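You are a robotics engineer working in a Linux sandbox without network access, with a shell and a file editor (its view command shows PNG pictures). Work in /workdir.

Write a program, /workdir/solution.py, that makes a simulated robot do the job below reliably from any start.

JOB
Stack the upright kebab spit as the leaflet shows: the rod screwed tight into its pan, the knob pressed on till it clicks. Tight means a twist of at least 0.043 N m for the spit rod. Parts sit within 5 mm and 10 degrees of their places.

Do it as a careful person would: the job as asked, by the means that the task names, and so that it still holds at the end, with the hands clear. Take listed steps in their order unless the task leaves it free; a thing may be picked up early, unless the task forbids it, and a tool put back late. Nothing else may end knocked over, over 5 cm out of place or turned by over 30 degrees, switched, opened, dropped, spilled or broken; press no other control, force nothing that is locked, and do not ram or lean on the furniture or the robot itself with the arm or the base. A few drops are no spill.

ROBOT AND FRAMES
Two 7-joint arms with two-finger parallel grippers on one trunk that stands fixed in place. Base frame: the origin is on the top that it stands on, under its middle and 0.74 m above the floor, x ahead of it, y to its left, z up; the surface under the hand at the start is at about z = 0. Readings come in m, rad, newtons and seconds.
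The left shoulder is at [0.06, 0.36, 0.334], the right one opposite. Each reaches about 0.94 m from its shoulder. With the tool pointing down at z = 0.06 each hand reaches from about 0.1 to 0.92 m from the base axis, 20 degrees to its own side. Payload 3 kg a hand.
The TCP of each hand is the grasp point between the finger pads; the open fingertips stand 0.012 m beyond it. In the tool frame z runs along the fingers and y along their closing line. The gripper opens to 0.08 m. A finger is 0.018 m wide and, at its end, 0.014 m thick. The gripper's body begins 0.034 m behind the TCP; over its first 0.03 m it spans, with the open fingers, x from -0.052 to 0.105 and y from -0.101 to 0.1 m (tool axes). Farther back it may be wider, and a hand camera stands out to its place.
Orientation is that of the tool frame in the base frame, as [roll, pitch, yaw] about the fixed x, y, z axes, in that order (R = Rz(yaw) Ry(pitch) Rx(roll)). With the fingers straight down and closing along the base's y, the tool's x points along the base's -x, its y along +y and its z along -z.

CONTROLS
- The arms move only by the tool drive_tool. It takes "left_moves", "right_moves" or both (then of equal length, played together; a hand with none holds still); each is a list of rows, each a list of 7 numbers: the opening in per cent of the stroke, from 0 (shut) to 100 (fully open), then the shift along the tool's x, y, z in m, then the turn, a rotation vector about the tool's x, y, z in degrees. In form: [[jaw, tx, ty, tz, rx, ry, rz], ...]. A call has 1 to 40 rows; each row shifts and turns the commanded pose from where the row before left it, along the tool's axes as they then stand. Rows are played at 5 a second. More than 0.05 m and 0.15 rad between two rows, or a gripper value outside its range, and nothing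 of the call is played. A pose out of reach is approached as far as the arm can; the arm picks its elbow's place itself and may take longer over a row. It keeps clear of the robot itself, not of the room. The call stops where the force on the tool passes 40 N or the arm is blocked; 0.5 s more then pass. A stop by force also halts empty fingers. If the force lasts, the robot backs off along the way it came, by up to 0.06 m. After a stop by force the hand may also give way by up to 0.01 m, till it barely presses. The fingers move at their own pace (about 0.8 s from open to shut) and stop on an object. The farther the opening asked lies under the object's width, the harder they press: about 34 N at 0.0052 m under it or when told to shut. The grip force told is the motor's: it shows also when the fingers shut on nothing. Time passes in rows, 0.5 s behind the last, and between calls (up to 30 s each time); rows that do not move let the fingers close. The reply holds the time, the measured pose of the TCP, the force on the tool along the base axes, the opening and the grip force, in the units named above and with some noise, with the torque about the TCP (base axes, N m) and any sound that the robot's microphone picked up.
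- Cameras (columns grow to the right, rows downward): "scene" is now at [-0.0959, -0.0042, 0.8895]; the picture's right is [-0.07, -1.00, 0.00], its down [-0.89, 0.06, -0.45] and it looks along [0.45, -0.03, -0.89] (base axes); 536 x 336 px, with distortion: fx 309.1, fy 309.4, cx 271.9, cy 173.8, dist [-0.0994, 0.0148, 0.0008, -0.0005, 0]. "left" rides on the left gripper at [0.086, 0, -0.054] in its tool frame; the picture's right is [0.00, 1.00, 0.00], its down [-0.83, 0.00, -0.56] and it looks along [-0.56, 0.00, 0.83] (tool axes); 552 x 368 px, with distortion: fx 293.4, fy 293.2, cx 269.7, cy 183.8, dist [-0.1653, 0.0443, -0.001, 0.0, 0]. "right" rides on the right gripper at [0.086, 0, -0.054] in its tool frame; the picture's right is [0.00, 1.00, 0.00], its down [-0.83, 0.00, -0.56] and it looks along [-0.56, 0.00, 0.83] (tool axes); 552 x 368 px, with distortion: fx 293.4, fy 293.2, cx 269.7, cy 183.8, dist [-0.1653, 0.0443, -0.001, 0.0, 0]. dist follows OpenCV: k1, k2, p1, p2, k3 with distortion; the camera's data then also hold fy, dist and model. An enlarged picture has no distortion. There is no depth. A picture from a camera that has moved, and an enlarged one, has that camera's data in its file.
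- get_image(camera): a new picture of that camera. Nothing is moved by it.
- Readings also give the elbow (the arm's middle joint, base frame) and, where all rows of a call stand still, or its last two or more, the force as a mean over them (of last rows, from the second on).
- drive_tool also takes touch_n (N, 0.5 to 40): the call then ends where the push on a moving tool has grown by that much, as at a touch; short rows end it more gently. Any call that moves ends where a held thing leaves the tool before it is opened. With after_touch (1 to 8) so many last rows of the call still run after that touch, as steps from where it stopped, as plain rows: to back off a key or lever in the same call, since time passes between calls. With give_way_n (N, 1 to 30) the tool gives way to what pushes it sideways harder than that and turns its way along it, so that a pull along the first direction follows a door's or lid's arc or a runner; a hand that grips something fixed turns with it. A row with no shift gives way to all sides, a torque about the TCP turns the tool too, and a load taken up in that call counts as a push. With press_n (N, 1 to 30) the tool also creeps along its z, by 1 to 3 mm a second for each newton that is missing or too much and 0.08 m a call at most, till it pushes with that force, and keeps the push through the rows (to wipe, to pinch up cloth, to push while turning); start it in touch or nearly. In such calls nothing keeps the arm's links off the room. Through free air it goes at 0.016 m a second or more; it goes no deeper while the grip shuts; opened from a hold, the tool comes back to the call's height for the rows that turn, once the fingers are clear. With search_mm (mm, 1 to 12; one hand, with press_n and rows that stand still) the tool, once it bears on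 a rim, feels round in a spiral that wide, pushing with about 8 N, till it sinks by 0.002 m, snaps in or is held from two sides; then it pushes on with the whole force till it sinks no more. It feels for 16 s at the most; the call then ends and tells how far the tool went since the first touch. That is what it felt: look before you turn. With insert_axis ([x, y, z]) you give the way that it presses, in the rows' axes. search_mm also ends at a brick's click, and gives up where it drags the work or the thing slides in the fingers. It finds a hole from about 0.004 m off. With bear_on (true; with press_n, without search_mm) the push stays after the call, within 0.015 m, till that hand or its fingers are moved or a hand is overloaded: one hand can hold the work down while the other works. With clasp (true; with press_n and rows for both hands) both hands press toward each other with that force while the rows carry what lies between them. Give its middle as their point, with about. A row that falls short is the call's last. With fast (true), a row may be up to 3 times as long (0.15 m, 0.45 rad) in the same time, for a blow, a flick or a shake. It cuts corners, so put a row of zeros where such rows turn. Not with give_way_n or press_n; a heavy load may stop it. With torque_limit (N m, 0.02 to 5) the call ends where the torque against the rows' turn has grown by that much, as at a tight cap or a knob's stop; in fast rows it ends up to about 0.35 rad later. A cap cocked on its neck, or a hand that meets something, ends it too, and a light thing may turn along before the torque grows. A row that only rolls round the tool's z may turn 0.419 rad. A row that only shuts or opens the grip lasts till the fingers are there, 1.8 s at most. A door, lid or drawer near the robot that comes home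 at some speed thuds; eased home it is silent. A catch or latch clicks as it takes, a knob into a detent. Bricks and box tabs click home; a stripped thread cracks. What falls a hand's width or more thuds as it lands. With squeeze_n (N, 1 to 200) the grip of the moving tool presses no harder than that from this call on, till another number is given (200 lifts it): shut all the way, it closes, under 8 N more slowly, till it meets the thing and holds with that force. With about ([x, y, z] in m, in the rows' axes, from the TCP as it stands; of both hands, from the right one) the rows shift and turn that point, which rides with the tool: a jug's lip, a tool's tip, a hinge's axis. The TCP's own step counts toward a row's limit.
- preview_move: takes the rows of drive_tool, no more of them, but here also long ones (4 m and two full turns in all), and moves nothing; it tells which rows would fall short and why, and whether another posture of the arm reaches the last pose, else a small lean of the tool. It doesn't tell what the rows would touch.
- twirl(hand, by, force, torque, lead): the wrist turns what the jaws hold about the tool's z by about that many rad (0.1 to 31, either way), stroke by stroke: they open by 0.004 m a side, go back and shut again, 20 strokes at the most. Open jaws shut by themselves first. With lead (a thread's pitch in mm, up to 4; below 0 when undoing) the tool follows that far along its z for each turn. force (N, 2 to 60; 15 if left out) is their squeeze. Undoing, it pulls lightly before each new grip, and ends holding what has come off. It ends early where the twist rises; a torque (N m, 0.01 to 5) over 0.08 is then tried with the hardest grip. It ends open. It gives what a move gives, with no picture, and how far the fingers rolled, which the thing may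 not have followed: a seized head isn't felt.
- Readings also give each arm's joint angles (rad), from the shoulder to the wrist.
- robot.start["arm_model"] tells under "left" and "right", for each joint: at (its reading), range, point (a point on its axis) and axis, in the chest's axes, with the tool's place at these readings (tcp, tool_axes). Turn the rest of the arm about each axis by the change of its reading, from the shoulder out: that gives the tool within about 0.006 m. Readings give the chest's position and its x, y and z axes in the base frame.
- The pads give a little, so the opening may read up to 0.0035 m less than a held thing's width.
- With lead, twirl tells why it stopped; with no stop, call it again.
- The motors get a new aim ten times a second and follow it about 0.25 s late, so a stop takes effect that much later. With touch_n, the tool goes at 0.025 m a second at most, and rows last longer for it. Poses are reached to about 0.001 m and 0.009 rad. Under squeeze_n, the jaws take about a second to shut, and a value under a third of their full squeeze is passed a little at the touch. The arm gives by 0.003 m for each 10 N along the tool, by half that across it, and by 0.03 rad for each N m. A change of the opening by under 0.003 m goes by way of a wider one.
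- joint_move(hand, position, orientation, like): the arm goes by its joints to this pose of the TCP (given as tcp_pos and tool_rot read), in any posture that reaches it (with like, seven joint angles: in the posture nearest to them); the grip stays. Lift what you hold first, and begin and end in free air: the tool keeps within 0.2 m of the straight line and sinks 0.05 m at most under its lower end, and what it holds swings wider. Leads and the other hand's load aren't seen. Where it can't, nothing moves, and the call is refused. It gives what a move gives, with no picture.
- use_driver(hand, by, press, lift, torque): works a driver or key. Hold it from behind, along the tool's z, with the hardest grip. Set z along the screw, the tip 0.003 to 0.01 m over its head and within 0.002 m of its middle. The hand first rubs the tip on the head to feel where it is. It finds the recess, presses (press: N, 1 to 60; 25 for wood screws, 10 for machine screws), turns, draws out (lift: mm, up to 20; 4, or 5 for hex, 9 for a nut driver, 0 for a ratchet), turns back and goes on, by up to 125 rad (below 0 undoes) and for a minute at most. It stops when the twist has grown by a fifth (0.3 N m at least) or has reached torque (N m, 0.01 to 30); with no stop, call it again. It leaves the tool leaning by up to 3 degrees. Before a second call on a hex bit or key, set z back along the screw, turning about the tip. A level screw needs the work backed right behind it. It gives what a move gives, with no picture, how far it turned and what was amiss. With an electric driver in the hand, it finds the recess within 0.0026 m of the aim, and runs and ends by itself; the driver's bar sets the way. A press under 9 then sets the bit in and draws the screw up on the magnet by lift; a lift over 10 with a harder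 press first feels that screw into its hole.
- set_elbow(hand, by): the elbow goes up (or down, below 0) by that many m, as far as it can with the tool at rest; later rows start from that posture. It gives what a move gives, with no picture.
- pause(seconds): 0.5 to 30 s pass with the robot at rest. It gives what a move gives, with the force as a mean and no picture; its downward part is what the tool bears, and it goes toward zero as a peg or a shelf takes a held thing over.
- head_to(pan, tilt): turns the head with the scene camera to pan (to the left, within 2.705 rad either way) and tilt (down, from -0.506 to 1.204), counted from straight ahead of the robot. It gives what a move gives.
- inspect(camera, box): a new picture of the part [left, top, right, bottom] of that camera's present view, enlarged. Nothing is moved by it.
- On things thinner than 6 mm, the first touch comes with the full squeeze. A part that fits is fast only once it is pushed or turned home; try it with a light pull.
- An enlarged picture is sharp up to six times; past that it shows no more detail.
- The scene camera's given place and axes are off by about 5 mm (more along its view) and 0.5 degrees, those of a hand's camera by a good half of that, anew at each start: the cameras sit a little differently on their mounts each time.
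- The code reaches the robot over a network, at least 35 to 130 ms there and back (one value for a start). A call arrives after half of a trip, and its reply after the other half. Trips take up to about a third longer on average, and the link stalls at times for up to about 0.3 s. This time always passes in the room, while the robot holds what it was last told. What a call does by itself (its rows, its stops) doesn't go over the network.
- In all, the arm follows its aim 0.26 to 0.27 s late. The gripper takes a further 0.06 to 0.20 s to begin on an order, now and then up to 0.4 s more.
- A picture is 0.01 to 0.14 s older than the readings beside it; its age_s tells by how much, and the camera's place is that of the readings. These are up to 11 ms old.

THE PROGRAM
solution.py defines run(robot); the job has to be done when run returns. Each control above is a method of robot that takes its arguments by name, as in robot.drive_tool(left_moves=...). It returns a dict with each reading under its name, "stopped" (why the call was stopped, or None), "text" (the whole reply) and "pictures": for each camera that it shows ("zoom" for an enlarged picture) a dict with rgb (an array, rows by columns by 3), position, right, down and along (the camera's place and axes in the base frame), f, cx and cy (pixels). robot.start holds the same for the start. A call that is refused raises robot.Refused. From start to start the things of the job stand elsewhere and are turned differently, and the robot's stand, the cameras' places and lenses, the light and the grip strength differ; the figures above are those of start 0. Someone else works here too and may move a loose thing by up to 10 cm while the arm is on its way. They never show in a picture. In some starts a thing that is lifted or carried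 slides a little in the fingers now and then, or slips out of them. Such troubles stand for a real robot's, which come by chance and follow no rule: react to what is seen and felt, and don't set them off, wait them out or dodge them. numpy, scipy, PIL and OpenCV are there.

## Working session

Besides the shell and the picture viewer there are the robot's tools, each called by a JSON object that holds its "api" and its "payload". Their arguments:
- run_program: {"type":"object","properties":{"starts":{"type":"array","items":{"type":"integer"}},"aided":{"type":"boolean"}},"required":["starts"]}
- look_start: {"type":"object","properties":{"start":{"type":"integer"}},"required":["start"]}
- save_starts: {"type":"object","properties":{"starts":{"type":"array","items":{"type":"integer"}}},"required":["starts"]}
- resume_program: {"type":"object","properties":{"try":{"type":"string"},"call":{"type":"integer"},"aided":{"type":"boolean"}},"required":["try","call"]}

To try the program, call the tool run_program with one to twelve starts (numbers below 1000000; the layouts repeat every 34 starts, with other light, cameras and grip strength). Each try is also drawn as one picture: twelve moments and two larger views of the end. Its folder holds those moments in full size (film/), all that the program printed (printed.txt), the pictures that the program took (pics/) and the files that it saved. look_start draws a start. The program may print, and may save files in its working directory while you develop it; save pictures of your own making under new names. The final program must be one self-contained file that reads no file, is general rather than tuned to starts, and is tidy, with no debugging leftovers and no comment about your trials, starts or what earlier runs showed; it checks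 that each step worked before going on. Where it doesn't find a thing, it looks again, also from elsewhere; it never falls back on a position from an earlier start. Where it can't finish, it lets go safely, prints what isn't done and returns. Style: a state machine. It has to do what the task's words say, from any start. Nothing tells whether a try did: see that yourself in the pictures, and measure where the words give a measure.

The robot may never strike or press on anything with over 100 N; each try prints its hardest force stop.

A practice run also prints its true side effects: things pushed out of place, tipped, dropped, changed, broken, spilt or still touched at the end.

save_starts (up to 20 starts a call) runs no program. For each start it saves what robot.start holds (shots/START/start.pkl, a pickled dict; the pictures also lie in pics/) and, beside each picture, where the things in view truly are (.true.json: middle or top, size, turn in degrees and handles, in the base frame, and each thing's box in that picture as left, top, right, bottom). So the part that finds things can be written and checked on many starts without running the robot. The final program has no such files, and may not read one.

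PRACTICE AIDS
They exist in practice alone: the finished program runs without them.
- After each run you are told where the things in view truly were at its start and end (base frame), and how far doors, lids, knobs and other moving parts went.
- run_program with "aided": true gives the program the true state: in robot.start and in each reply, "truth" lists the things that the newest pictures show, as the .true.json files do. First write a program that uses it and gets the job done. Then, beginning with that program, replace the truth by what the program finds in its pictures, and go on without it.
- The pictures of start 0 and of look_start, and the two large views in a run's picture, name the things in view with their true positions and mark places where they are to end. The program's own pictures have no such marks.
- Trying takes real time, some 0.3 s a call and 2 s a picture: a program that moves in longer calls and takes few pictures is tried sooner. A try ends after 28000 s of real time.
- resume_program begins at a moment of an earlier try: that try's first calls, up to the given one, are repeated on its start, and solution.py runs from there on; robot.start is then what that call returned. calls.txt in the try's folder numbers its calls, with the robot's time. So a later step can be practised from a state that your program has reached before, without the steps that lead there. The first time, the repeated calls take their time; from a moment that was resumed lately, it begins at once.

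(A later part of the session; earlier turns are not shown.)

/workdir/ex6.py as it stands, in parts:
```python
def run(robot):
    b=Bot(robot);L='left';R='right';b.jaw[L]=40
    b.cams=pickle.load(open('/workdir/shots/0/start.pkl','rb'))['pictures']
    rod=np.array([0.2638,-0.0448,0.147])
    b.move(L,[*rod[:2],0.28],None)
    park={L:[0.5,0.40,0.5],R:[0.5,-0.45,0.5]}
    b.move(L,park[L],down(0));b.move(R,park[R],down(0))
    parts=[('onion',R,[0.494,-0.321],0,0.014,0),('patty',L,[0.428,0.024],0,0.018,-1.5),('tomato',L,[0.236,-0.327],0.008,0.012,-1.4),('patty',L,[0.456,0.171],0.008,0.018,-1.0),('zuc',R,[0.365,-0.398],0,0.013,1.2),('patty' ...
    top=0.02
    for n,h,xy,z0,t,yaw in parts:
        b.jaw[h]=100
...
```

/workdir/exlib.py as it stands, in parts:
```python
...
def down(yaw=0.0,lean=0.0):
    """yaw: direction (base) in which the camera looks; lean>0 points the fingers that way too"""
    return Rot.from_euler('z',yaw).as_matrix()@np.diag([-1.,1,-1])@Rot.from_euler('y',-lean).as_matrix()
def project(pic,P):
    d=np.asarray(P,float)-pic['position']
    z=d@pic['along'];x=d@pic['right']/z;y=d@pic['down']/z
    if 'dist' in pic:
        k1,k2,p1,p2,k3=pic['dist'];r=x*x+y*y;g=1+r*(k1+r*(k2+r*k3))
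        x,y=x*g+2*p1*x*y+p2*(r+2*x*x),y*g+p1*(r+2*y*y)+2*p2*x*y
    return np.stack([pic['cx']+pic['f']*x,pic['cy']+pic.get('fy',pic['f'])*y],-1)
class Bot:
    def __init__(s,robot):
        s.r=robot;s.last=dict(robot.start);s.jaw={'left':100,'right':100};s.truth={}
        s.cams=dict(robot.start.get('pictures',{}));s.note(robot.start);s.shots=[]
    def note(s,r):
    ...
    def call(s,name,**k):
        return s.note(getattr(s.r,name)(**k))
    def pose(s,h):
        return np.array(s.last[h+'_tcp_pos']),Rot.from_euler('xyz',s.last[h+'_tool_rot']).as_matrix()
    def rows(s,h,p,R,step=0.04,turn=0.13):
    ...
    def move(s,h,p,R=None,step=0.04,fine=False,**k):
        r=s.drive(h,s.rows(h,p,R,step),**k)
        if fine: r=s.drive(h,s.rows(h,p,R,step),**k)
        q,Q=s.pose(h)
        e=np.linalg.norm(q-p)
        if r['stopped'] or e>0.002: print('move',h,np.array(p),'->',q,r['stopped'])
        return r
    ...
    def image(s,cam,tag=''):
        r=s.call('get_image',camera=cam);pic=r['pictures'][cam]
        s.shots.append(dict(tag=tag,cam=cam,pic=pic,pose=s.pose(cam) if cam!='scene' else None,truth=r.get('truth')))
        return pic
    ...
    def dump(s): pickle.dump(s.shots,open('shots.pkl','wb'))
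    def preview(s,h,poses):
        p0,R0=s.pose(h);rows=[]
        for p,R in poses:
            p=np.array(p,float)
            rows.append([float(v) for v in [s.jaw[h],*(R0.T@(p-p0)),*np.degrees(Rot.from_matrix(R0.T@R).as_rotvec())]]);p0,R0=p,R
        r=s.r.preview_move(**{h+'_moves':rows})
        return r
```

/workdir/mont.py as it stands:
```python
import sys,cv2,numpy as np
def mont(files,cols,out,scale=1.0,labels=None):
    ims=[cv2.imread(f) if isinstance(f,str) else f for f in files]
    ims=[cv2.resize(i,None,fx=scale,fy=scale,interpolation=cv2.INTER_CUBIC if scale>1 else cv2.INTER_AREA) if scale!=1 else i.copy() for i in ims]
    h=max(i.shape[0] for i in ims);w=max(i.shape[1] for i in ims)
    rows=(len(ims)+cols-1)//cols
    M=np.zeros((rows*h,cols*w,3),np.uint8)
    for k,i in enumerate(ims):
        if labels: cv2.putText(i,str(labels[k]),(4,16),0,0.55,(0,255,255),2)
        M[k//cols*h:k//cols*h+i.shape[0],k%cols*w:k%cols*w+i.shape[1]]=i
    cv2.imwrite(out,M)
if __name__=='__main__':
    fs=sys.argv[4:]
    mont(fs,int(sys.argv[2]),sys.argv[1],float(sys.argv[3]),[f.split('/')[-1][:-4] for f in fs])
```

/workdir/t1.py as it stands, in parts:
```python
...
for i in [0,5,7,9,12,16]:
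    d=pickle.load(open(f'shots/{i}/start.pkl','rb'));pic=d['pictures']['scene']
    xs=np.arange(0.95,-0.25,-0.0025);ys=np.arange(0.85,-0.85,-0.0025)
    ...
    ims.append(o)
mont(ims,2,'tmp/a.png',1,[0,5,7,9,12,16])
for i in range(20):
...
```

```bash
cd /workdir; mkdir -p src; cat > src/k.py <<'E'
def turn(axis, angle):
    """Rotation matrices about x, y or z for an array of angles."""
    angle = np.asarray(angle, float)
    i = "xyz".index(axis)
    j, k = (i + 1) % 3, (i + 2) % 3
    m = np.zeros(angle.shape + (3, 3))
    m[..., i, i] = 1
    m[..., j, j] = m[..., k, k] = np.cos(angle)
    m[..., k, j] = np.sin(angle)
    m[..., j, k] = -np.sin(angle)
    return m


def apply(m, v):
    return np.einsum("...ij,...j->...i", m, v)


def transposed(m):
    return np.swapaxes(m, -1, -2)


UPPER_ARM = np.array([0.0825, 0.0, 0.316])
FOREARM = np.array([-0.0825, 0.0, 0.384])
WRIST_TO_TCP = np.array([-0.088, 0.0, 0.207])

LINK_BALLS = [
    [(-0.09, 0, -0.28, 0.085), (-0.01, 0, -0.27, 0.08)],
    [(0, -0.074, 0, 0.056), (0, -0.03, 0, 0.058), (0, -0.03, -0.065, 0.058), (0, 0, -0.12, 0.058), (0, 0, -0.18, 0.058)],
    [(0, 0.03, 0, 0.058), (0, 0.074, 0, 0.056), (0, 0.03, 0.065, 0.058), (0, 0, 0.12, 0.058), (0, 0, 0.17, 0.058)],
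    [(0, 0, 0.215, 0.058), (0.02, 0.015, 0.26, 0.058), (0.0825, 0.06, 0.316, 0.054), (0.0825, 0.02, 0.316, 0.056)],
    [(0, -0.02, 0, 0.056), (0, -0.06, 0, 0.054), (-0.06, -0.015, 0.055, 0.058), (-0.0825, 0, 0.1, 0.058)],
    [(0, 0, -0.225, 0.056), (0, 0.04, -0.18, 0.048), (0, 0.075, -0.125, 0.04), (0, 0.088, -0.065, 0.04),
     (0, 0.035, 0, 0.054), (0, 0.08, 0, 0.052)],
    [(0, -0.01, 0, 0.05), (-0.088, 0, -0.035, 0.048), (-0.088, 0, 0.015, 0.048), (-0.04, 0, -0.02, 0.05)],
    [(0, 0, -0.135, 0.047), (0, -0.06, -0.125, 0.03), (0.088, 0, -0.064, 0.027), (0.055, 0, -0.09, 0.022),
     (-0.032, 0, -0.062, 0.022)]
    + [(0, y, z, r) for y in (-0.078, -0.04, 0, 0.04, 0.078) for z, r in ((-0.058, 0.025), (-0.088, 0.031))],
]


class Chain:
    def __init__(self, model, chest, side):
        self.mirror = np.array([1.0, -1.0 if side == "left" else 1.0, 1.0])
        self.shoulder = np.add(chest, model["point"][0])
        self.low, self.high = np.array(model["range"]).T

    def frames(self, q):
        q = np.asarray(q, float)
        rots = [np.broadcast_to(np.eye(3), q.shape[:-1] + (3, 3))]
        for i, axis in enumerate("zyzyzyz"):
            rots.append(rots[-1] @ turn(axis, q[..., i]))
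        zero = np.zeros(q.shape[:-1] + (3,))
        elbow = rots[3] @ UPPER_ARM
        wrist = elbow + rots[4] @ FOREARM
        origins = [zero] * 4 + [elbow, wrist, wrist, wrist + rots[6] @ WRIST_TO_TCP]
        return origins, rots

    def pose(self, q):
        origins, rots = self.frames(q)
        return self.shoulder + origins[7] * self.mirror, rots[7] * np.outer(self.mirror, self.mirror)

    def balls(self, q, extra=()):
        origins, rots = self.frames(q)
        groups = LINK_BALLS[:7] + [LINK_BALLS[7] + list(extra)]
        centres = [o[..., None, :] + np.array(g)[:, :3] @ transposed(r) for o, r, g in zip(origins, rots, groups)]
        radii = np.array([b[3] for g in groups for b in g])
        links = np.array([i for i, g in enumerate(groups) for _ in g])
        return self.shoulder + np.concatenate(centres, -2) * self.mirror, radii, links

    def solve(self, position, rotation, q7, branch):
        """Joint angles for tool poses, given the last joint and one of four branches; NaN where there are none."""
        r6 = (rotation * np.outer(self.mirror, self.mirror)) @ turn("z", -q7)
        wrist = (position - self.shoulder) * self.mirror - r6 @ WRIST_TO_TCP
        a, b = np.linalg.norm(UPPER_ARM), np.linalg.norm(FOREARM)
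        straight = math.atan2(UPPER_ARM[0], UPPER_ARM[2]) - math.atan2(FOREARM[0], FOREARM[2])
        with np.errstate(invalid="ignore"):
            q4 = straight + np.arccos(((wrist ** 2).sum(-1) - a * a - b * b) / (2 * a * b))
            v4 = -(turn("y", -q4) @ UPPER_ARM + FOREARM)
            v6 = -apply(transposed(r6), wrist)
            q5 = np.arcsin(-v6[..., 1] / v4[..., 0])
        q5 = np.where(branch % 2, np.sign(q5) * np.pi - q5, q5)
        q6 = np.arctan2(v4[..., 0] * np.cos(q5), v4[..., 2]) - np.arctan2(v6[..., 0], v6[..., 2])
        q6 = (q6 + 1.5) % (2 * np.pi) - 1.5
        r3 = r6 @ turn("y", -q6) @ turn("z", -q5) @ turn("y", -q4)
        sign = np.where(branch // 2, -1.0, 1.0)
        q1 = np.arctan2(sign * r3[..., 1, 2], sign * r3[..., 0, 2])
        q2 = sign * np.arccos(np.clip(r3[..., 2, 2], -1, 1))
        q3 = np.arctan2(sign * r3[..., 2, 1], -sign * r3[..., 2, 0])
        return np.stack(np.broadcast_arrays(q1, q2, q3, q4, q5, q6, q7), -1)

    def slack(self, q):
        return np.minimum(q - self.low, self.high - q).min(-1)
E
cat > t2.py <<'E'
from exlib import *
exec(open('src/k.py').read())
from mont import mont
ims=[]
for i in [3,9,11,16]:
    d=pickle.load(open(f'shots/{i}/start.pkl','rb'));pic=d['pictures']['scene']
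    im=cv2.resize(pic['rgb'][...,::-1],None,fx=1.5,fy=1.5)
    for h in ['left','right']:
        c=Chain(d['arm_model'][h],d['chest position'],h);q=np.array(d[h+'_joint angles'])
        p,R=c.pose(q);print(p-d[h+'_tcp_pos'],Rot.from_matrix(R).as_euler('xyz'))
        S=c.solve(p,R,np.full(4,q[6]),np.arange(4));print(np.abs(S-q).max(1),np.abs(c.pose(S)[0]-p).max())
        C,r,l=c.balls(q);u=project(pic,C);z=np.linalg.norm(C-pic['position'],axis=1)
        for a,b,zz in zip(u,r,z):
            if np.abs(a).max()<2000: cv2.circle(im,tuple((a*1.5).astype(int).tolist()),int(1.5*b*pic['f']/zz),(0,0,255),1)
    ims.append(im)
mont(ims,2,'tmp/a.png')
# reach table for left arm near its base
c=Chain(d['arm_model']['left'],d['chest position'],'left')
for xy in [(0.25,0.39),(0.30,0.42)]:
  q7=np.repeat(np.arange(-3.6,2.1,0.15),4);br=np.tile(np.arange(4),len(q7)//4)
  for z in [0.12]:
    S=c.solve(np.array([*xy,z]),down(1.2),q7,br);ok=c.slack(S)>0.03
    C,r,l=c.balls(S[ok]);A=l>=5;B=l<=2
    D=(np.linalg.norm(C[:,A,None]-C[:,None,B],axis=-1)-r[A,None]-r[B]).min((1,2))
    print(xy,z);print(np.c_[S[ok],br[ok],D,(C[...,1]+r).max(1)].round(2))
E
python3 t2.py
```

```text
[-0.0003 -0.0002 -0.0003] [ 3.1412 -0.0008 -3.1412]
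[3.1416 3.3398 0.     3.1885] 1.942890293094024e-16
[ 0.0002 -0.0005  0.0002] [3.1412 0.0002 3.1414]
[0.     3.0936 3.1416 3.0985] 4.440892098500626e-16
[-0.0002 -0.0003 -0.0004] [ 3.141  -0.0016  3.1412]
[3.1416 3.3103 0.     3.1602] 1.1102230246251565e-16
[-0.0003 -0.0008 -0.001 ] [-3.14   -0.0011  3.1414]
[0.     3.0676 3.1416 3.0904] 3.885780586188048e-16
[ 0.0005 -0.0005  0.0002] [-3.1416 -0.0005 -3.1414]
[3.1416 3.1356 0.     3.1489] 1.1102230246251565e-16
[-0.0001 -0.0005 -0.    ] [-3.1416  0.0007  3.1411]
[0.     2.1636 3.1416 2.8169] 1.6653345369377348e-16
[ 0.0001 -0.0002 -0.    ] [ 3.1415 -0.0008  3.1407]
[3.1416 3.1578 0.     3.1761] 1.6653345369377348e-16
[ 0.0006 -0.0004  0.0011] [3.1412 0.0018 3.1401]
[0.     3.0856 3.1416 3.0892] 2.220446049250313e-16
(0.25, 0.39) 0.12
[[ 1.5   0.38 -1.93  2.93 -2.33 -0.49 -3.15  1.    0.02  0.55]
 [-1.64 -0.38  1.21  2.93 -2.33 -0.49 -3.15  3.    0.02  0.55]
 [ 1.56  0.3  -1.96  2.9  -2.45 -0.45 -3.    1.    0.02  0.56]
 [-1.59 -0.3   1.18  2.9  -2.45 -0.45 -3.    3.    0.02  0.56]
 [ 1.62  0.24 -1.99  2.88 -2.57 -0.42 -2.85  1.    0.02  0.56]
 [-1.52 -0.24  1.15  2.88 -2.57 -0.42 -2.85  3.    0.02  0.56]
 [ 1.7   0.19 -2.03  2.86 -2.69 -0.4  -2.7   1.    0.02  0.56]
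 [-1.44 -0.19  1.11  2.86 -2.69 -0.4  -2.7   3.    0.02  0.56]
 [ 1.81  0.15 -2.1   2.85 -2.8  -0.39 -2.55  1.    0.03  0.56]
 [-1.33 -0.15  1.04  2.85 -2.8  -0.39 -2.55  3.    0.03  0.56]
 [-2.13  0.15  2.1   2.85  2.81 -0.39 -1.65  1.    0.03  0.51]
 [ 1.01 -0.15 -1.04  2.85  2.81 -0.39 -1.65  3.    0.03  0.51]
 [-2.01  0.19  2.03  2.86  2.69 -0.4  -1.5   1.    0.02  0.53]
 [ 1.13 -0.19 -1.11  2.86  2.69 -0.4  -1.5   3.    0.02  0.53]
 [-1.93  0.24  1.99  2.88  2.58 -0.42 -1.35  1.    0.02  0.54]
 [ 1.21 -0.24 -1.15  2.88  2.58 -0.42 -1.35  3.    0.02  0.54]
 [-1.87  0.3   1.96  2.9   2.46 -0.45 -1.2   1.    0.02  0.56]
 [ 1.27 -0.3  -1.18  2.9   2.46 -0.45 -1.2   3.    0.02  0.56]
 [-1.81  0.37  1.93  2.93  2.33 -0.49 -1.05  1.    0.02  0.57]
 [ 1.33 -0.37 -1.21  2.93  2.33 -0.49 -1.05  3.    0.02  0.57]]
(0.3, 0.42) 0.12
[[ 1.09  0.38 -1.56  2.75 -2.33 -0.54 -3.15  1.    0.07  0.58]
 [-2.05 -0.38  1.58  2.75 -2.33 -0.54 -3.15  3.    0.07  0.58]
 [ 1.06  0.3  -1.51  2.72 -2.46 -0.5  -3.    1.    0.07  0.59]
 [-2.08 -0.3   1.64  2.72 -2.46 -0.5  -3.    3.    0.07  0.59]
 [ 1.01  0.24 -1.42  2.7  -2.59 -0.47 -2.85  1.    0.07  0.59]
 [-2.13 -0.24  1.72  2.7  -2.59 -0.47 -2.85  3.    0.07  0.59]
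 [ 0.93  0.18 -1.31  2.68 -2.72 -0.45 -2.7   1.    0.07  0.59]
 [-2.21 -0.18  1.83  2.68 -2.72 -0.45 -2.7   3.    0.07  0.59]
 [-1.31  0.14  1.17  2.67  2.83 -0.43 -1.8   1.    0.08  0.54]
 [ 1.83 -0.14 -1.97  2.67  2.83 -0.43 -1.8   3.    0.08  0.54]
 [-1.44  0.19  1.33  2.68  2.7  -0.45 -1.65  1.    0.08  0.54]
 [ 1.71 -0.19 -1.81  2.68  2.7  -0.45 -1.65  3.    0.08  0.54]
 [-1.51  0.25  1.44  2.7   2.57 -0.47 -1.5   1.    0.08  0.56]
 [ 1.63 -0.25 -1.7   2.7   2.57 -0.47 -1.5   3.    0.08  0.56]
 [-1.55  0.31  1.52  2.72  2.44 -0.5  -1.35  1.    0.07  0.57]
 [ 1.59 -0.31 -1.63  2.72  2.44 -0.5  -1.35  3.    0.07  0.57]]
```

View /workdir/tmp/a.png

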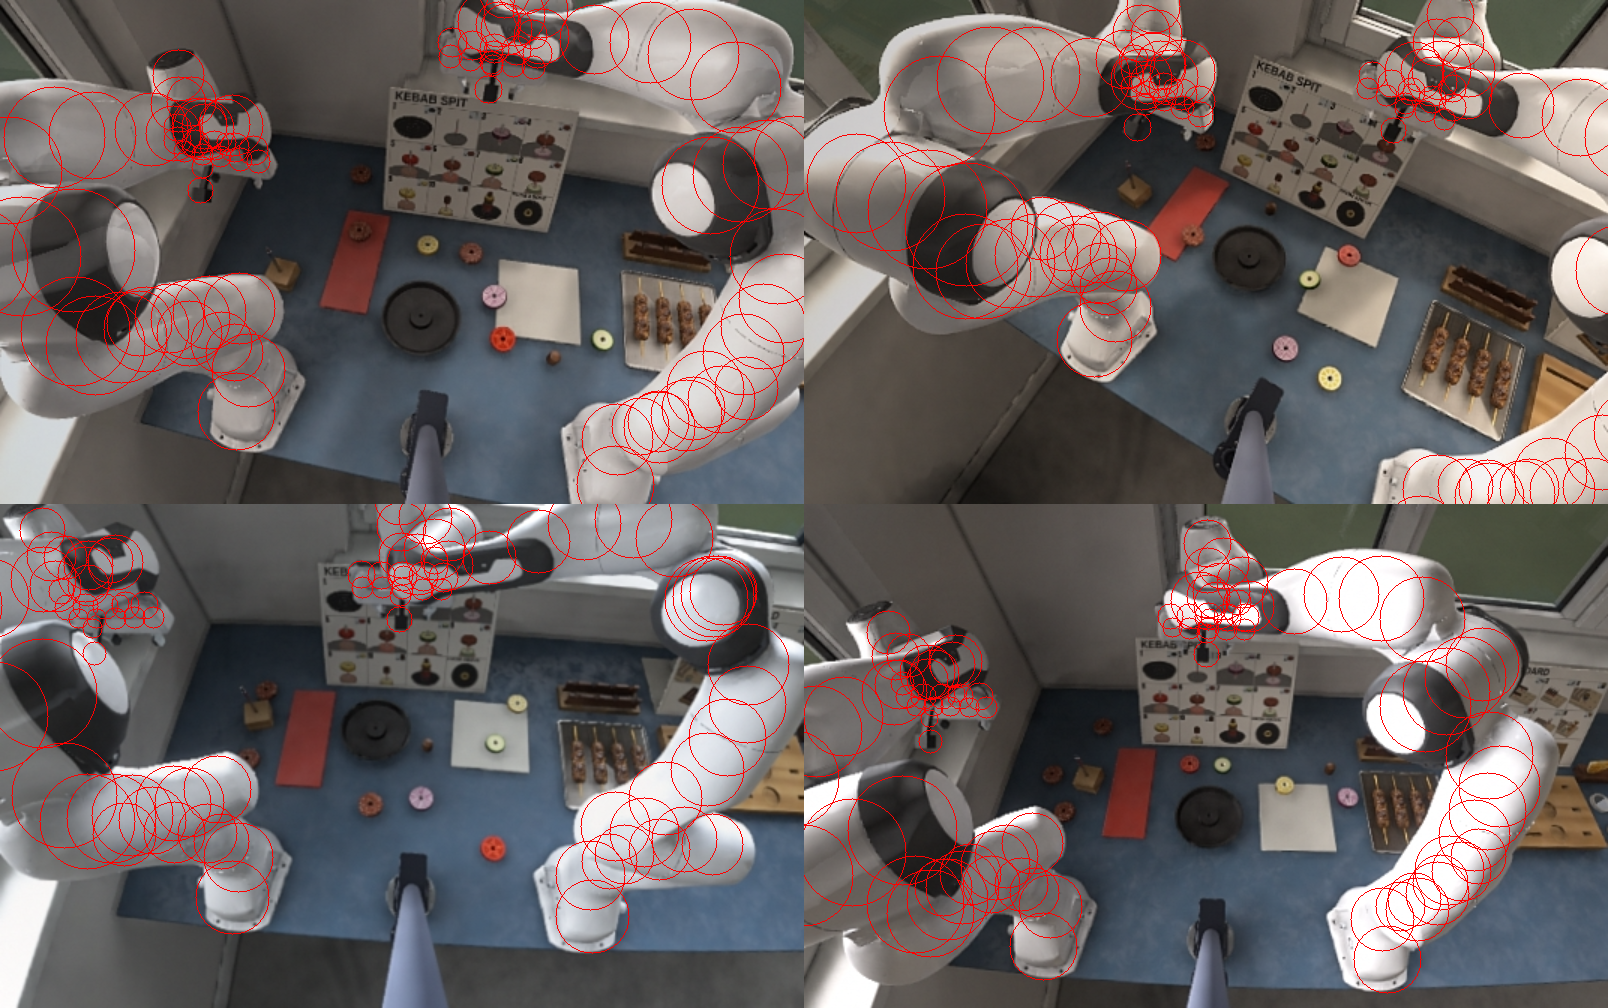

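```bash
cd /workdir; python3 - <<'E'
s=open('src/k.py').read()
s=s.replace('''    def __init__(self, model, chest, side):
        self.mirror = np.array([1.0, -1.0 if side == "left" else 1.0, 1.0])
''','''    def __init__(self, model, chest):
        self.signs = np.where(np.arange(7) % 2, 1.0, np.sign(model["axis"][0][2]))
''')
s=s.replace('q = np.asarray(q, float)\n        rots','q = np.asarray(q, float) * self.signs\n        rots')
s=s.replace('return self.shoulder + origins[7] * self.mirror, rots[7] * np.outer(self.mirror, self.mirror)','return self.shoulder + origins[7], rots[7]')
s=s.replace('np.concatenate(centres, -2) * self.mirror','np.concatenate(centres, -2)')
s=s.replace('r6 = (rotation * np.outer(self.mirror, self.mirror)) @ turn("z", -q7)','r6 = rotation @ turn("z", -q7 * self.signs[6])')
s=s.replace('wrist = (position - self.shoulder) * self.mirror - r6','wrist = position - self.shoulder - r6')
s=s.replace('q5, q6, q7), -1)','q5, q6, q7 * self.signs[6]), -1) * self.signs')
s=s.replace('(0, -0.06, -0.125, 0.03), ','(0, -0.06, -0.125, 0.03), (-0.06, 0, -0.125, 0.03), ')
open('src/k.py','w').write(s)
E
sed -i "s/,d\['chest position'\],h)/,d['chest position'])/; s/,d\['chest position'\],'left')/,d['chest position'])/; s/for i in \[3,9,11,16\]/for i in [3,9]/" t2.py; python3 t2.py | head -8
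cat > ex7.py <<'E'
def run(robot):
    b=Bot(robot);L='left';R='right'
    ch={h:Chain(robot.start['arm_model'][h],robot.start['chest position']) for h in (L,R)}
    def Q(h): return np.array(b.last[h+'_joint angles'])
    def jm(h,q):
        p,Rm=ch[h].pose(q)
        try:
            r=b.call('joint_move',hand=h,position=p.tolist(),orientation=Rot.from_matrix(Rm).as_euler('xyz').tolist(),like=list(map(float,q)))
        except robot.Refused as e:
            print('refused',e);return
        print('jm',h,r['clock'],r['stopped'],'dq',Q(h)-q,'dp',b.pose(h)[0]-p,[l for l in r['text'].split('\n') if not l.startswith(('left_','right_','chest','head','clock'))])
    def best(h,p,Rm,brs=(0,1,2,3)):
        q7=np.repeat(np.arange(-3.6,2.1,0.03),4);br=np.tile(np.arange(4),len(q7)//4)
        S=ch[h].solve(np.array(p,float),Rm,q7,br);ok=(ch[h].slack(S)>0.05)&np.isin(br,brs);S=S[ok]
        return S[np.argmin(np.linalg.norm(S-Q(h),axis=1))]
    jm(R,best(R,[0.45,-0.25,0.45],down(0.5)))
    jm(R,best(R,[0.42,-0.25,0.40],down(2.4,0.5)));b.image(R,'mast')
    jm(R,best(R,[0.32,-0.25,0.25],down(2.4,0.1)));b.image(R,'mast')
    jm(R,best(R,[0.55,-0.2,0.45],down(1.5,0.5)));b.image(R,'wall')
    jm(R,best(R,[0.45,-0.45,0.45],down(0.5)))
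    jm(L,best(L,[0.40,0.39,0.45],down(0)))
    for z in [0.2]:
        q7=np.repeat(np.arange(-3.6,2.1,0.1),4);br=np.tile(np.arange(4),len(q7)//4)
        S=ch[L].solve(np.array([0.25,0.39,z]),down(1.2),q7,br);ok=ch[L].slack(S)>0.08;S=S[ok]
        C,r,l=ch[L].balls(S);A=l>=5;B=l<=2
        D=(np.linalg.norm(C[:,A,None]-C[:,None,B],axis=-1)-r[A,None]-r[B]).min((1,2))
        cost=np.linalg.norm(S-Q(L),axis=1)-40*D+100*((C[...,1]+r).max(1)>0.6)
        q=S[np.argmin(cost)];print(q,D[np.argmin(cost)])
    q0=Q(L)
    for t in np.linspace(0,1,9):
        qq=q0+(q-q0)*t;C,r,l=ch[L].balls(qq);A=l>=5;B=l<=2
        print(ch[L].pose(qq)[0],(np.linalg.norm(C[A,None]-C[None,B],axis=-1)-r[A,None]-r[B]).min(),(C[...,1]+r).max())
    for t in (0.33,0.66,1): jm(L,q0+(q-q0)*t)
    b.image('scene')
    print(b.preview(L,[([0.25,0.39,0.155],down(1.2))])['text'])
    for z in (0.19,0.17,0.155,0.2,0.25):
        b.move(L,[0.25,0.39,z],down(1.2),step=0.02);print(z,Q(L),b.last['clock'],b.pose(L)[0])
    b.dump()
E
cat exlib.py src/k.py ex7.py > solution.py
```

```text
[-0.0003 -0.0002 -0.0003] [ 3.1412 -0.0008 -3.1412]
[3.1416 3.3398 0.     3.1885] 1.942890293094024e-16
[ 0.0002 -0.0005  0.0002] [3.1412 0.0002 3.1414]
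[0.     3.0936 3.1416 3.0985] 4.440892098500626e-16
[-0.0002 -0.0003 -0.0004] [ 3.141  -0.0016  3.1412]
[3.1416 3.3103 0.     3.1602] 1.1102230246251565e-16
[-0.0003 -0.0008 -0.001 ] [-3.14   -0.0011  3.1414]
[0.     3.0676 3.1416 3.0904] 3.885780586188048e-16
```

{"api": "run_program", "payload": {"starts": [12], "aided": true}}

```text
start 12: the program crashed; ended at 13 s after 9 calls; force stops 0; side effects: none; picture: runs/012_start12/film.png
truly, at the start (base frame, m): spit drip pan middle [0.36, 0.045, 0.01], turned -88.0 degrees; onion slice middle [0.133, -0.008, 0.007], turned -22.0 degrees; kefta patty middle [0.102, 0.102, 0.009], turned 57.0 degrees; tomato slice middle [0.252, -0.291, 0.014], turned -14.0 degrees; kefta patty middle [0.534, 0.381, 0.009], turned -178.0 degrees; zucchini slice middle [0.547, -0.202, 0.007], turned 123.0 degrees; kefta patty middle [0.367, 0.303, 0.017], turned -84.0 degrees; lemon slice middle [0.345, -0.136, 0.014], turned 86.0 degrees; spit rod middle [0.254, 0.387, 0.075], turned -90.0 degrees; spit knob middle [0.217, 0.159, 0.015], turned -15.0 degrees; leaflet middle [0.623, 0.09, 0.133], turned -90.0 degrees; rod holder middle [0.254, 0.387, 0.02], turned -90.0 degrees; meat board middle [0.37, 0.28, 0.004], turned -90.0 degrees; vegetable board middle [0.309, -0.211, 0.004], turned -102.0 degrees
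truly, at the end (base frame, m): spit drip pan middle [0.36, 0.045, 0.01], turned -88.0 degrees; onion slice middle [0.133, -0.008, 0.007], turned -22.0 degrees; kefta patty middle [0.102, 0.102, 0.009], turned 57.0 degrees; tomato slice middle [0.252, -0.291, 0.014], turned -14.0 degrees; kefta patty middle [0.534, 0.381, 0.009], turned -178.0 degrees; zucchini slice middle [0.547, -0.202, 0.007], turned 123.0 degrees; kefta patty middle [0.367, 0.303, 0.017], turned -84.0 degrees; lemon slice middle [0.345, -0.136, 0.014], turned 86.0 degrees; spit rod middle [0.254, 0.387, 0.075], turned -90.0 degrees; spit knob middle [0.217, 0.159, 0.015], turned -15.0 degrees; skewer rest middle [0.505, -0.47, 0.031], turned -90.0 degrees; skewer rest middle [0.545, -0.47, 0.031], turned -90.0 degrees; lamb kebab middle [0.335, -0.441, 0.017], turned -1.0 degrees; slotted block middle [0.525, -0.47, 0.009], turned -90.0 degrees; lamb kebab middle [0.335, -0.494, 0.017], turned 1.0 degrees
jm right 2.1 None dq [-0.0084  0.0009  0.0066  0.0013  0.0024 -0.0047  0.001 ] dp [ 0.0002 -0.0002 -0.0005] []
jm right 5.1 None dq [-0.0259  0.0296  0.012  -0.0006  0.0246 -0.004  -0.028 ] dp [-0.0001 -0.0005 -0.0002] []
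jm right 6.9 None dq [-0.0239  0.0195  0.0272  0.0013  0.0241 -0.0154 -0.016 ] dp [0.0002 0.     0.    ] []
jm right 9.1 None dq [-0.037   0.0333  0.021   0.0004  0.0418 -0.0018 -0.033 ] dp [ 0.0003  0.0004 -0.0004] []
jm right 11.1 None dq [ 0.0354 -0.016  -0.021  -0.0028 -0.019   0.0123  0.019 ] dp [-0.0002 -0.0003 -0.0001] []
jm left 12.7 None dq [-0.0039 -0.0013  0.0039  0.0001 -0.0021 -0.0023  0.001 ] dp [0.0001 0.     0.0001] []
Traceback (most recent call last):
  File "solution.py", line 200, in run
    q=S[np.argmin(cost)];print(q,D[np.argmin(cost)])
        ~~~~~~~~~^^^^^^
ValueError: attempt to get argmin of an empty sequence
```

```bash
cd /workdir; cat > t3.py <<'E'
from exlib import *
exec(open('src/k.py').read())
d=pickle.load(open(f'shots/0/start.pkl','rb'))
c=Chain(d['arm_model']['left'],d['chest position'])
q7=np.repeat(np.arange(-3.14,3.14,0.02),4);br=np.tile(np.arange(4),len(q7)//4)
c.low[6]=-9;c.high[6]=9
zs=[0.013,0.05,0.08,0.118,0.14,0.16,0.18,0.2,0.25,0.3,0.35]
print('r   ',zs)
for r in [0.14,0.16,0.18,0.2,0.22,0.24,0.26,0.28,0.3,0.32,0.34]:
    s=''
    for z in zs:
        S=c.solve(np.array([0.06+r,0.36,z]),down(0),q7,br);sl=np.nan_to_num(c.slack(S),nan=-1);ok=sl>0
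        t=''
        for fam in (0,1):
            m=ok&((np.abs(S[:,4])>2.0)==fam)
            if not m.any(): t+='   -  ';continue
            C,rr,l=c.balls(S[m]);A=(l>=5)&(np.arange(len(l))>20);B=l<=2
            A[np.where(l==7)[0][1:]]=False
            D=(np.linalg.norm(C[:,A,None]-C[:,None,B],axis=-1)-rr[A,None]-rr[B]).min((1,2))
            k=np.argmax(np.minimum(D*4,sl[m]));t+=f'{int(sl[m][k]*100):3d}/{int(D[k]*100):<2d}'
        s+=t+'|'
    print(f'{r:.2f}',s)
E
python3 t3.py;  python3 mont.py tmp/a.png 3 1 $(ls runs/012_start12/pics/*.png | grep -v 000_)
```

```text
r    [0.013, 0.05, 0.08, 0.118, 0.14, 0.16, 0.18, 0.2, 0.25, 0.3, 0.35]
0.14    -    9/2 |   -    6/3 |   -    0/-3|   -    2/0 |   -    3/1 |   -    2/1 |   -     -  |   -     -  |   -     -  |   -     -  |  7/8    -  |
0.16    -   15/5 |   -   11/5 |   -    0/0 |   -    5/1 |   -    7/1 |   -    3/2 |   -     -  |   -     -  |   -     -  |   -     -  | 10/8    -  |
0.18    -   20/7 |  0/1  16/7 |   -   12/2 |   -    8/1 |   -   10/2 |   -    3/3 |   -     -  |   -     -  |   -     -  |  1/5    -  | 13/8    -  |
0.20   6/1  25/9 |  7/8  22/9 |  6/2  20/5 |   -   11/2 |   -   10/3 |   -    3/5 |   -     -  |   -     -  |   -     -  |  5/7    -  | 17/9    -  |
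0.22  14/5  30/11| 14/9  27/11| 13/5  25/7 |   -   15/4 |   -    8/4 |   -    2/6 |   -     -  |   -     -  |  0/1    -  | 10/6    -  | 20/9    -  |
0.24  22/8  35/13| 21/10 32/11|  9/7  25/9 |   -   14/7 |   -    7/6 |   -    1/6 |   -     -  |   -     -  |  5/1    -  | 14/10   -  | 24/10   -  |
0.26  29/10 40/12| 23/12 31/12|  4/3  22/12|  0/2  12/9 |  0/3   6/8 |  1/3   0/8 |  2/3    -  |  4/4    -  | 10/7    -  | 19/7    -  | 28/14   -  |
0.28  36/10 38/13| 16/6  28/14|  9/5  20/14|  6/4  10/12|  6/4   4/11|  7/5    -  |  8/5    -  | 10/6    -  | 15/9    -  | 23/7    -  | 33/16   -  |
0.30  29/12 33/15| 19/9  24/18| 15/7  17/15| 13/6   8/15| 13/6   2/14| 13/7    -  | 14/7    -  | 16/8    -  | 21/10   -  | 28/8    -  | 37/12   -  |
0.32  30/15 29/16| 24/10 21/16| 21/9  14/16| 19/8   5/16| 19/8   0/16| 19/8    -  | 20/9    -  | 21/9    -  | 26/12   -  | 33/9    -  | 42/12   -  |
0.34  35/15 25/20| 30/12 17/17| 27/11 11/17| 25/10  3/17| 25/10   -  | 25/10   -  | 26/11   -  | 27/11   -  | 31/13   -  | 38/10   -  | 46/13   -  |
```

View /workdir/tmp/a.png

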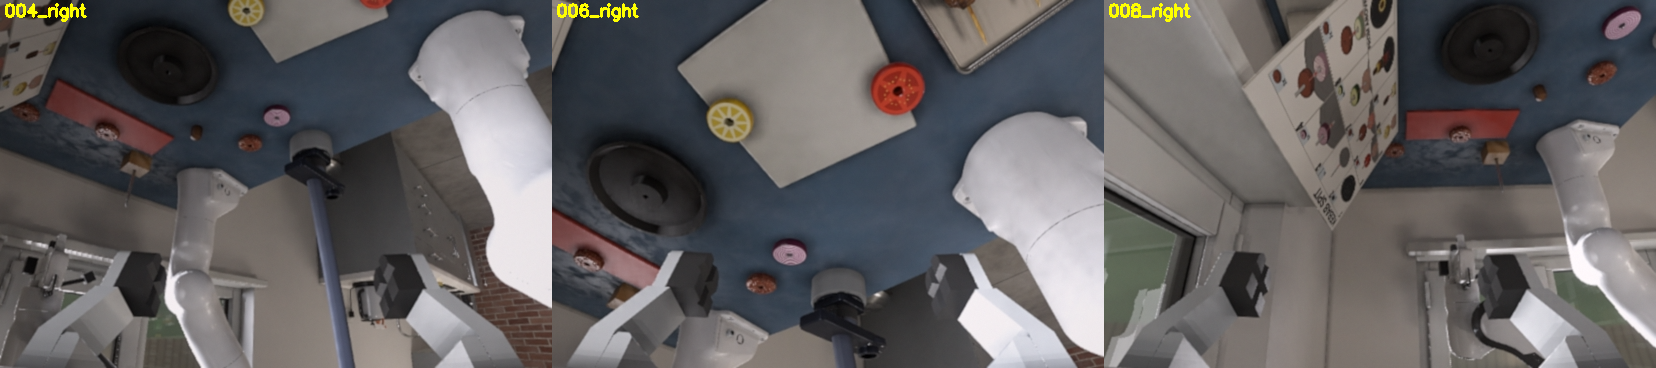

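```bash
cd /workdir; cat > t4.py <<'E'
from exlib import *
from mont import mont
S=pickle.load(open('runs/012_start12/shots.pkl','rb')) if 0 else None
import json,glob
def load(f):
    j=json.load(open(f[:-4]+'.json'));p={k:np.array(v) if isinstance(v,list) else v for k,v in j.items()};p['rgb']=cv2.imread(f)[...,::-1];return p
def line(im,pic,a,b,s,col=(0,0,255)):
    P=np.linspace(a,b,30);d=(P-pic['position']);z=d@pic['along'];ok=(z>0.05)&(np.linalg.norm(d,axis=1)<z*1.9)
    if ok.sum()>1:cv2.polylines(im,[(project(pic,P[ok])*s).astype(np.int32)],False,col,1)
ims=[]
for f,ly,lx in [('runs/012_start12/pics/004_right.png',.09,.623),('runs/012_start12/pics/008_right.png',.09,.623),('runs/012_start12/pics/000_scene.png',.09,.623),('runs/007_start0/pics/008_scene.png',-.04,.619)]:
    pic=load(f);s=1.5;im=cv2.resize(pic['rgb'][...,::-1],None,fx=s,fy=s);im=(255*(im/255)**.75).astype(np.uint8)
    line(im,pic,[0,0,0],[0,0,0.8],s);line(im,pic,[-0.06,0,0.11],[-0.06,0,0.8],s,(0,255,0));line(im,pic,[-0.08,0,0.11],[0.08,0,0.11],s)
    w=ly+0.58 if ly<0 else 0.64
    line(im,pic,[-0.1,w,0],[0.75,w,0],s);line(im,pic,[-0.5,w,0.15],[0.75,w,0.15],s,(0,255,0));line(im,pic,[-0.5,w,0.2],[0.75,w,0.2],s,(255,0,0));line(im,pic,[0.75,w,0],[0.75,w,0.6],s);line(im,pic,[0.75,w,0],[0.75,-0.6,0],s)
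    x0=lx-0.0965
    for y in (ly-.21,ly+.21):
        line(im,pic,[x0,y,0],[x0+0.125,y,0.265],s,(0,255,255));line(im,pic,[x0+0.193,y,0],[x0+0.125,y,0.265],s,(0,255,255))
    line(im,pic,[x0,ly-.21,0],[x0,ly+.21,0],s,(0,255,255));line(im,pic,[x0+.125,ly-.21,.265],[x0+.125,ly+.21,.265],s,(0,255,255))
    ims.append(im)
mont(ims,2,'tmp/a.png')
E
python3 t4.py
```

```text
(no output)
```

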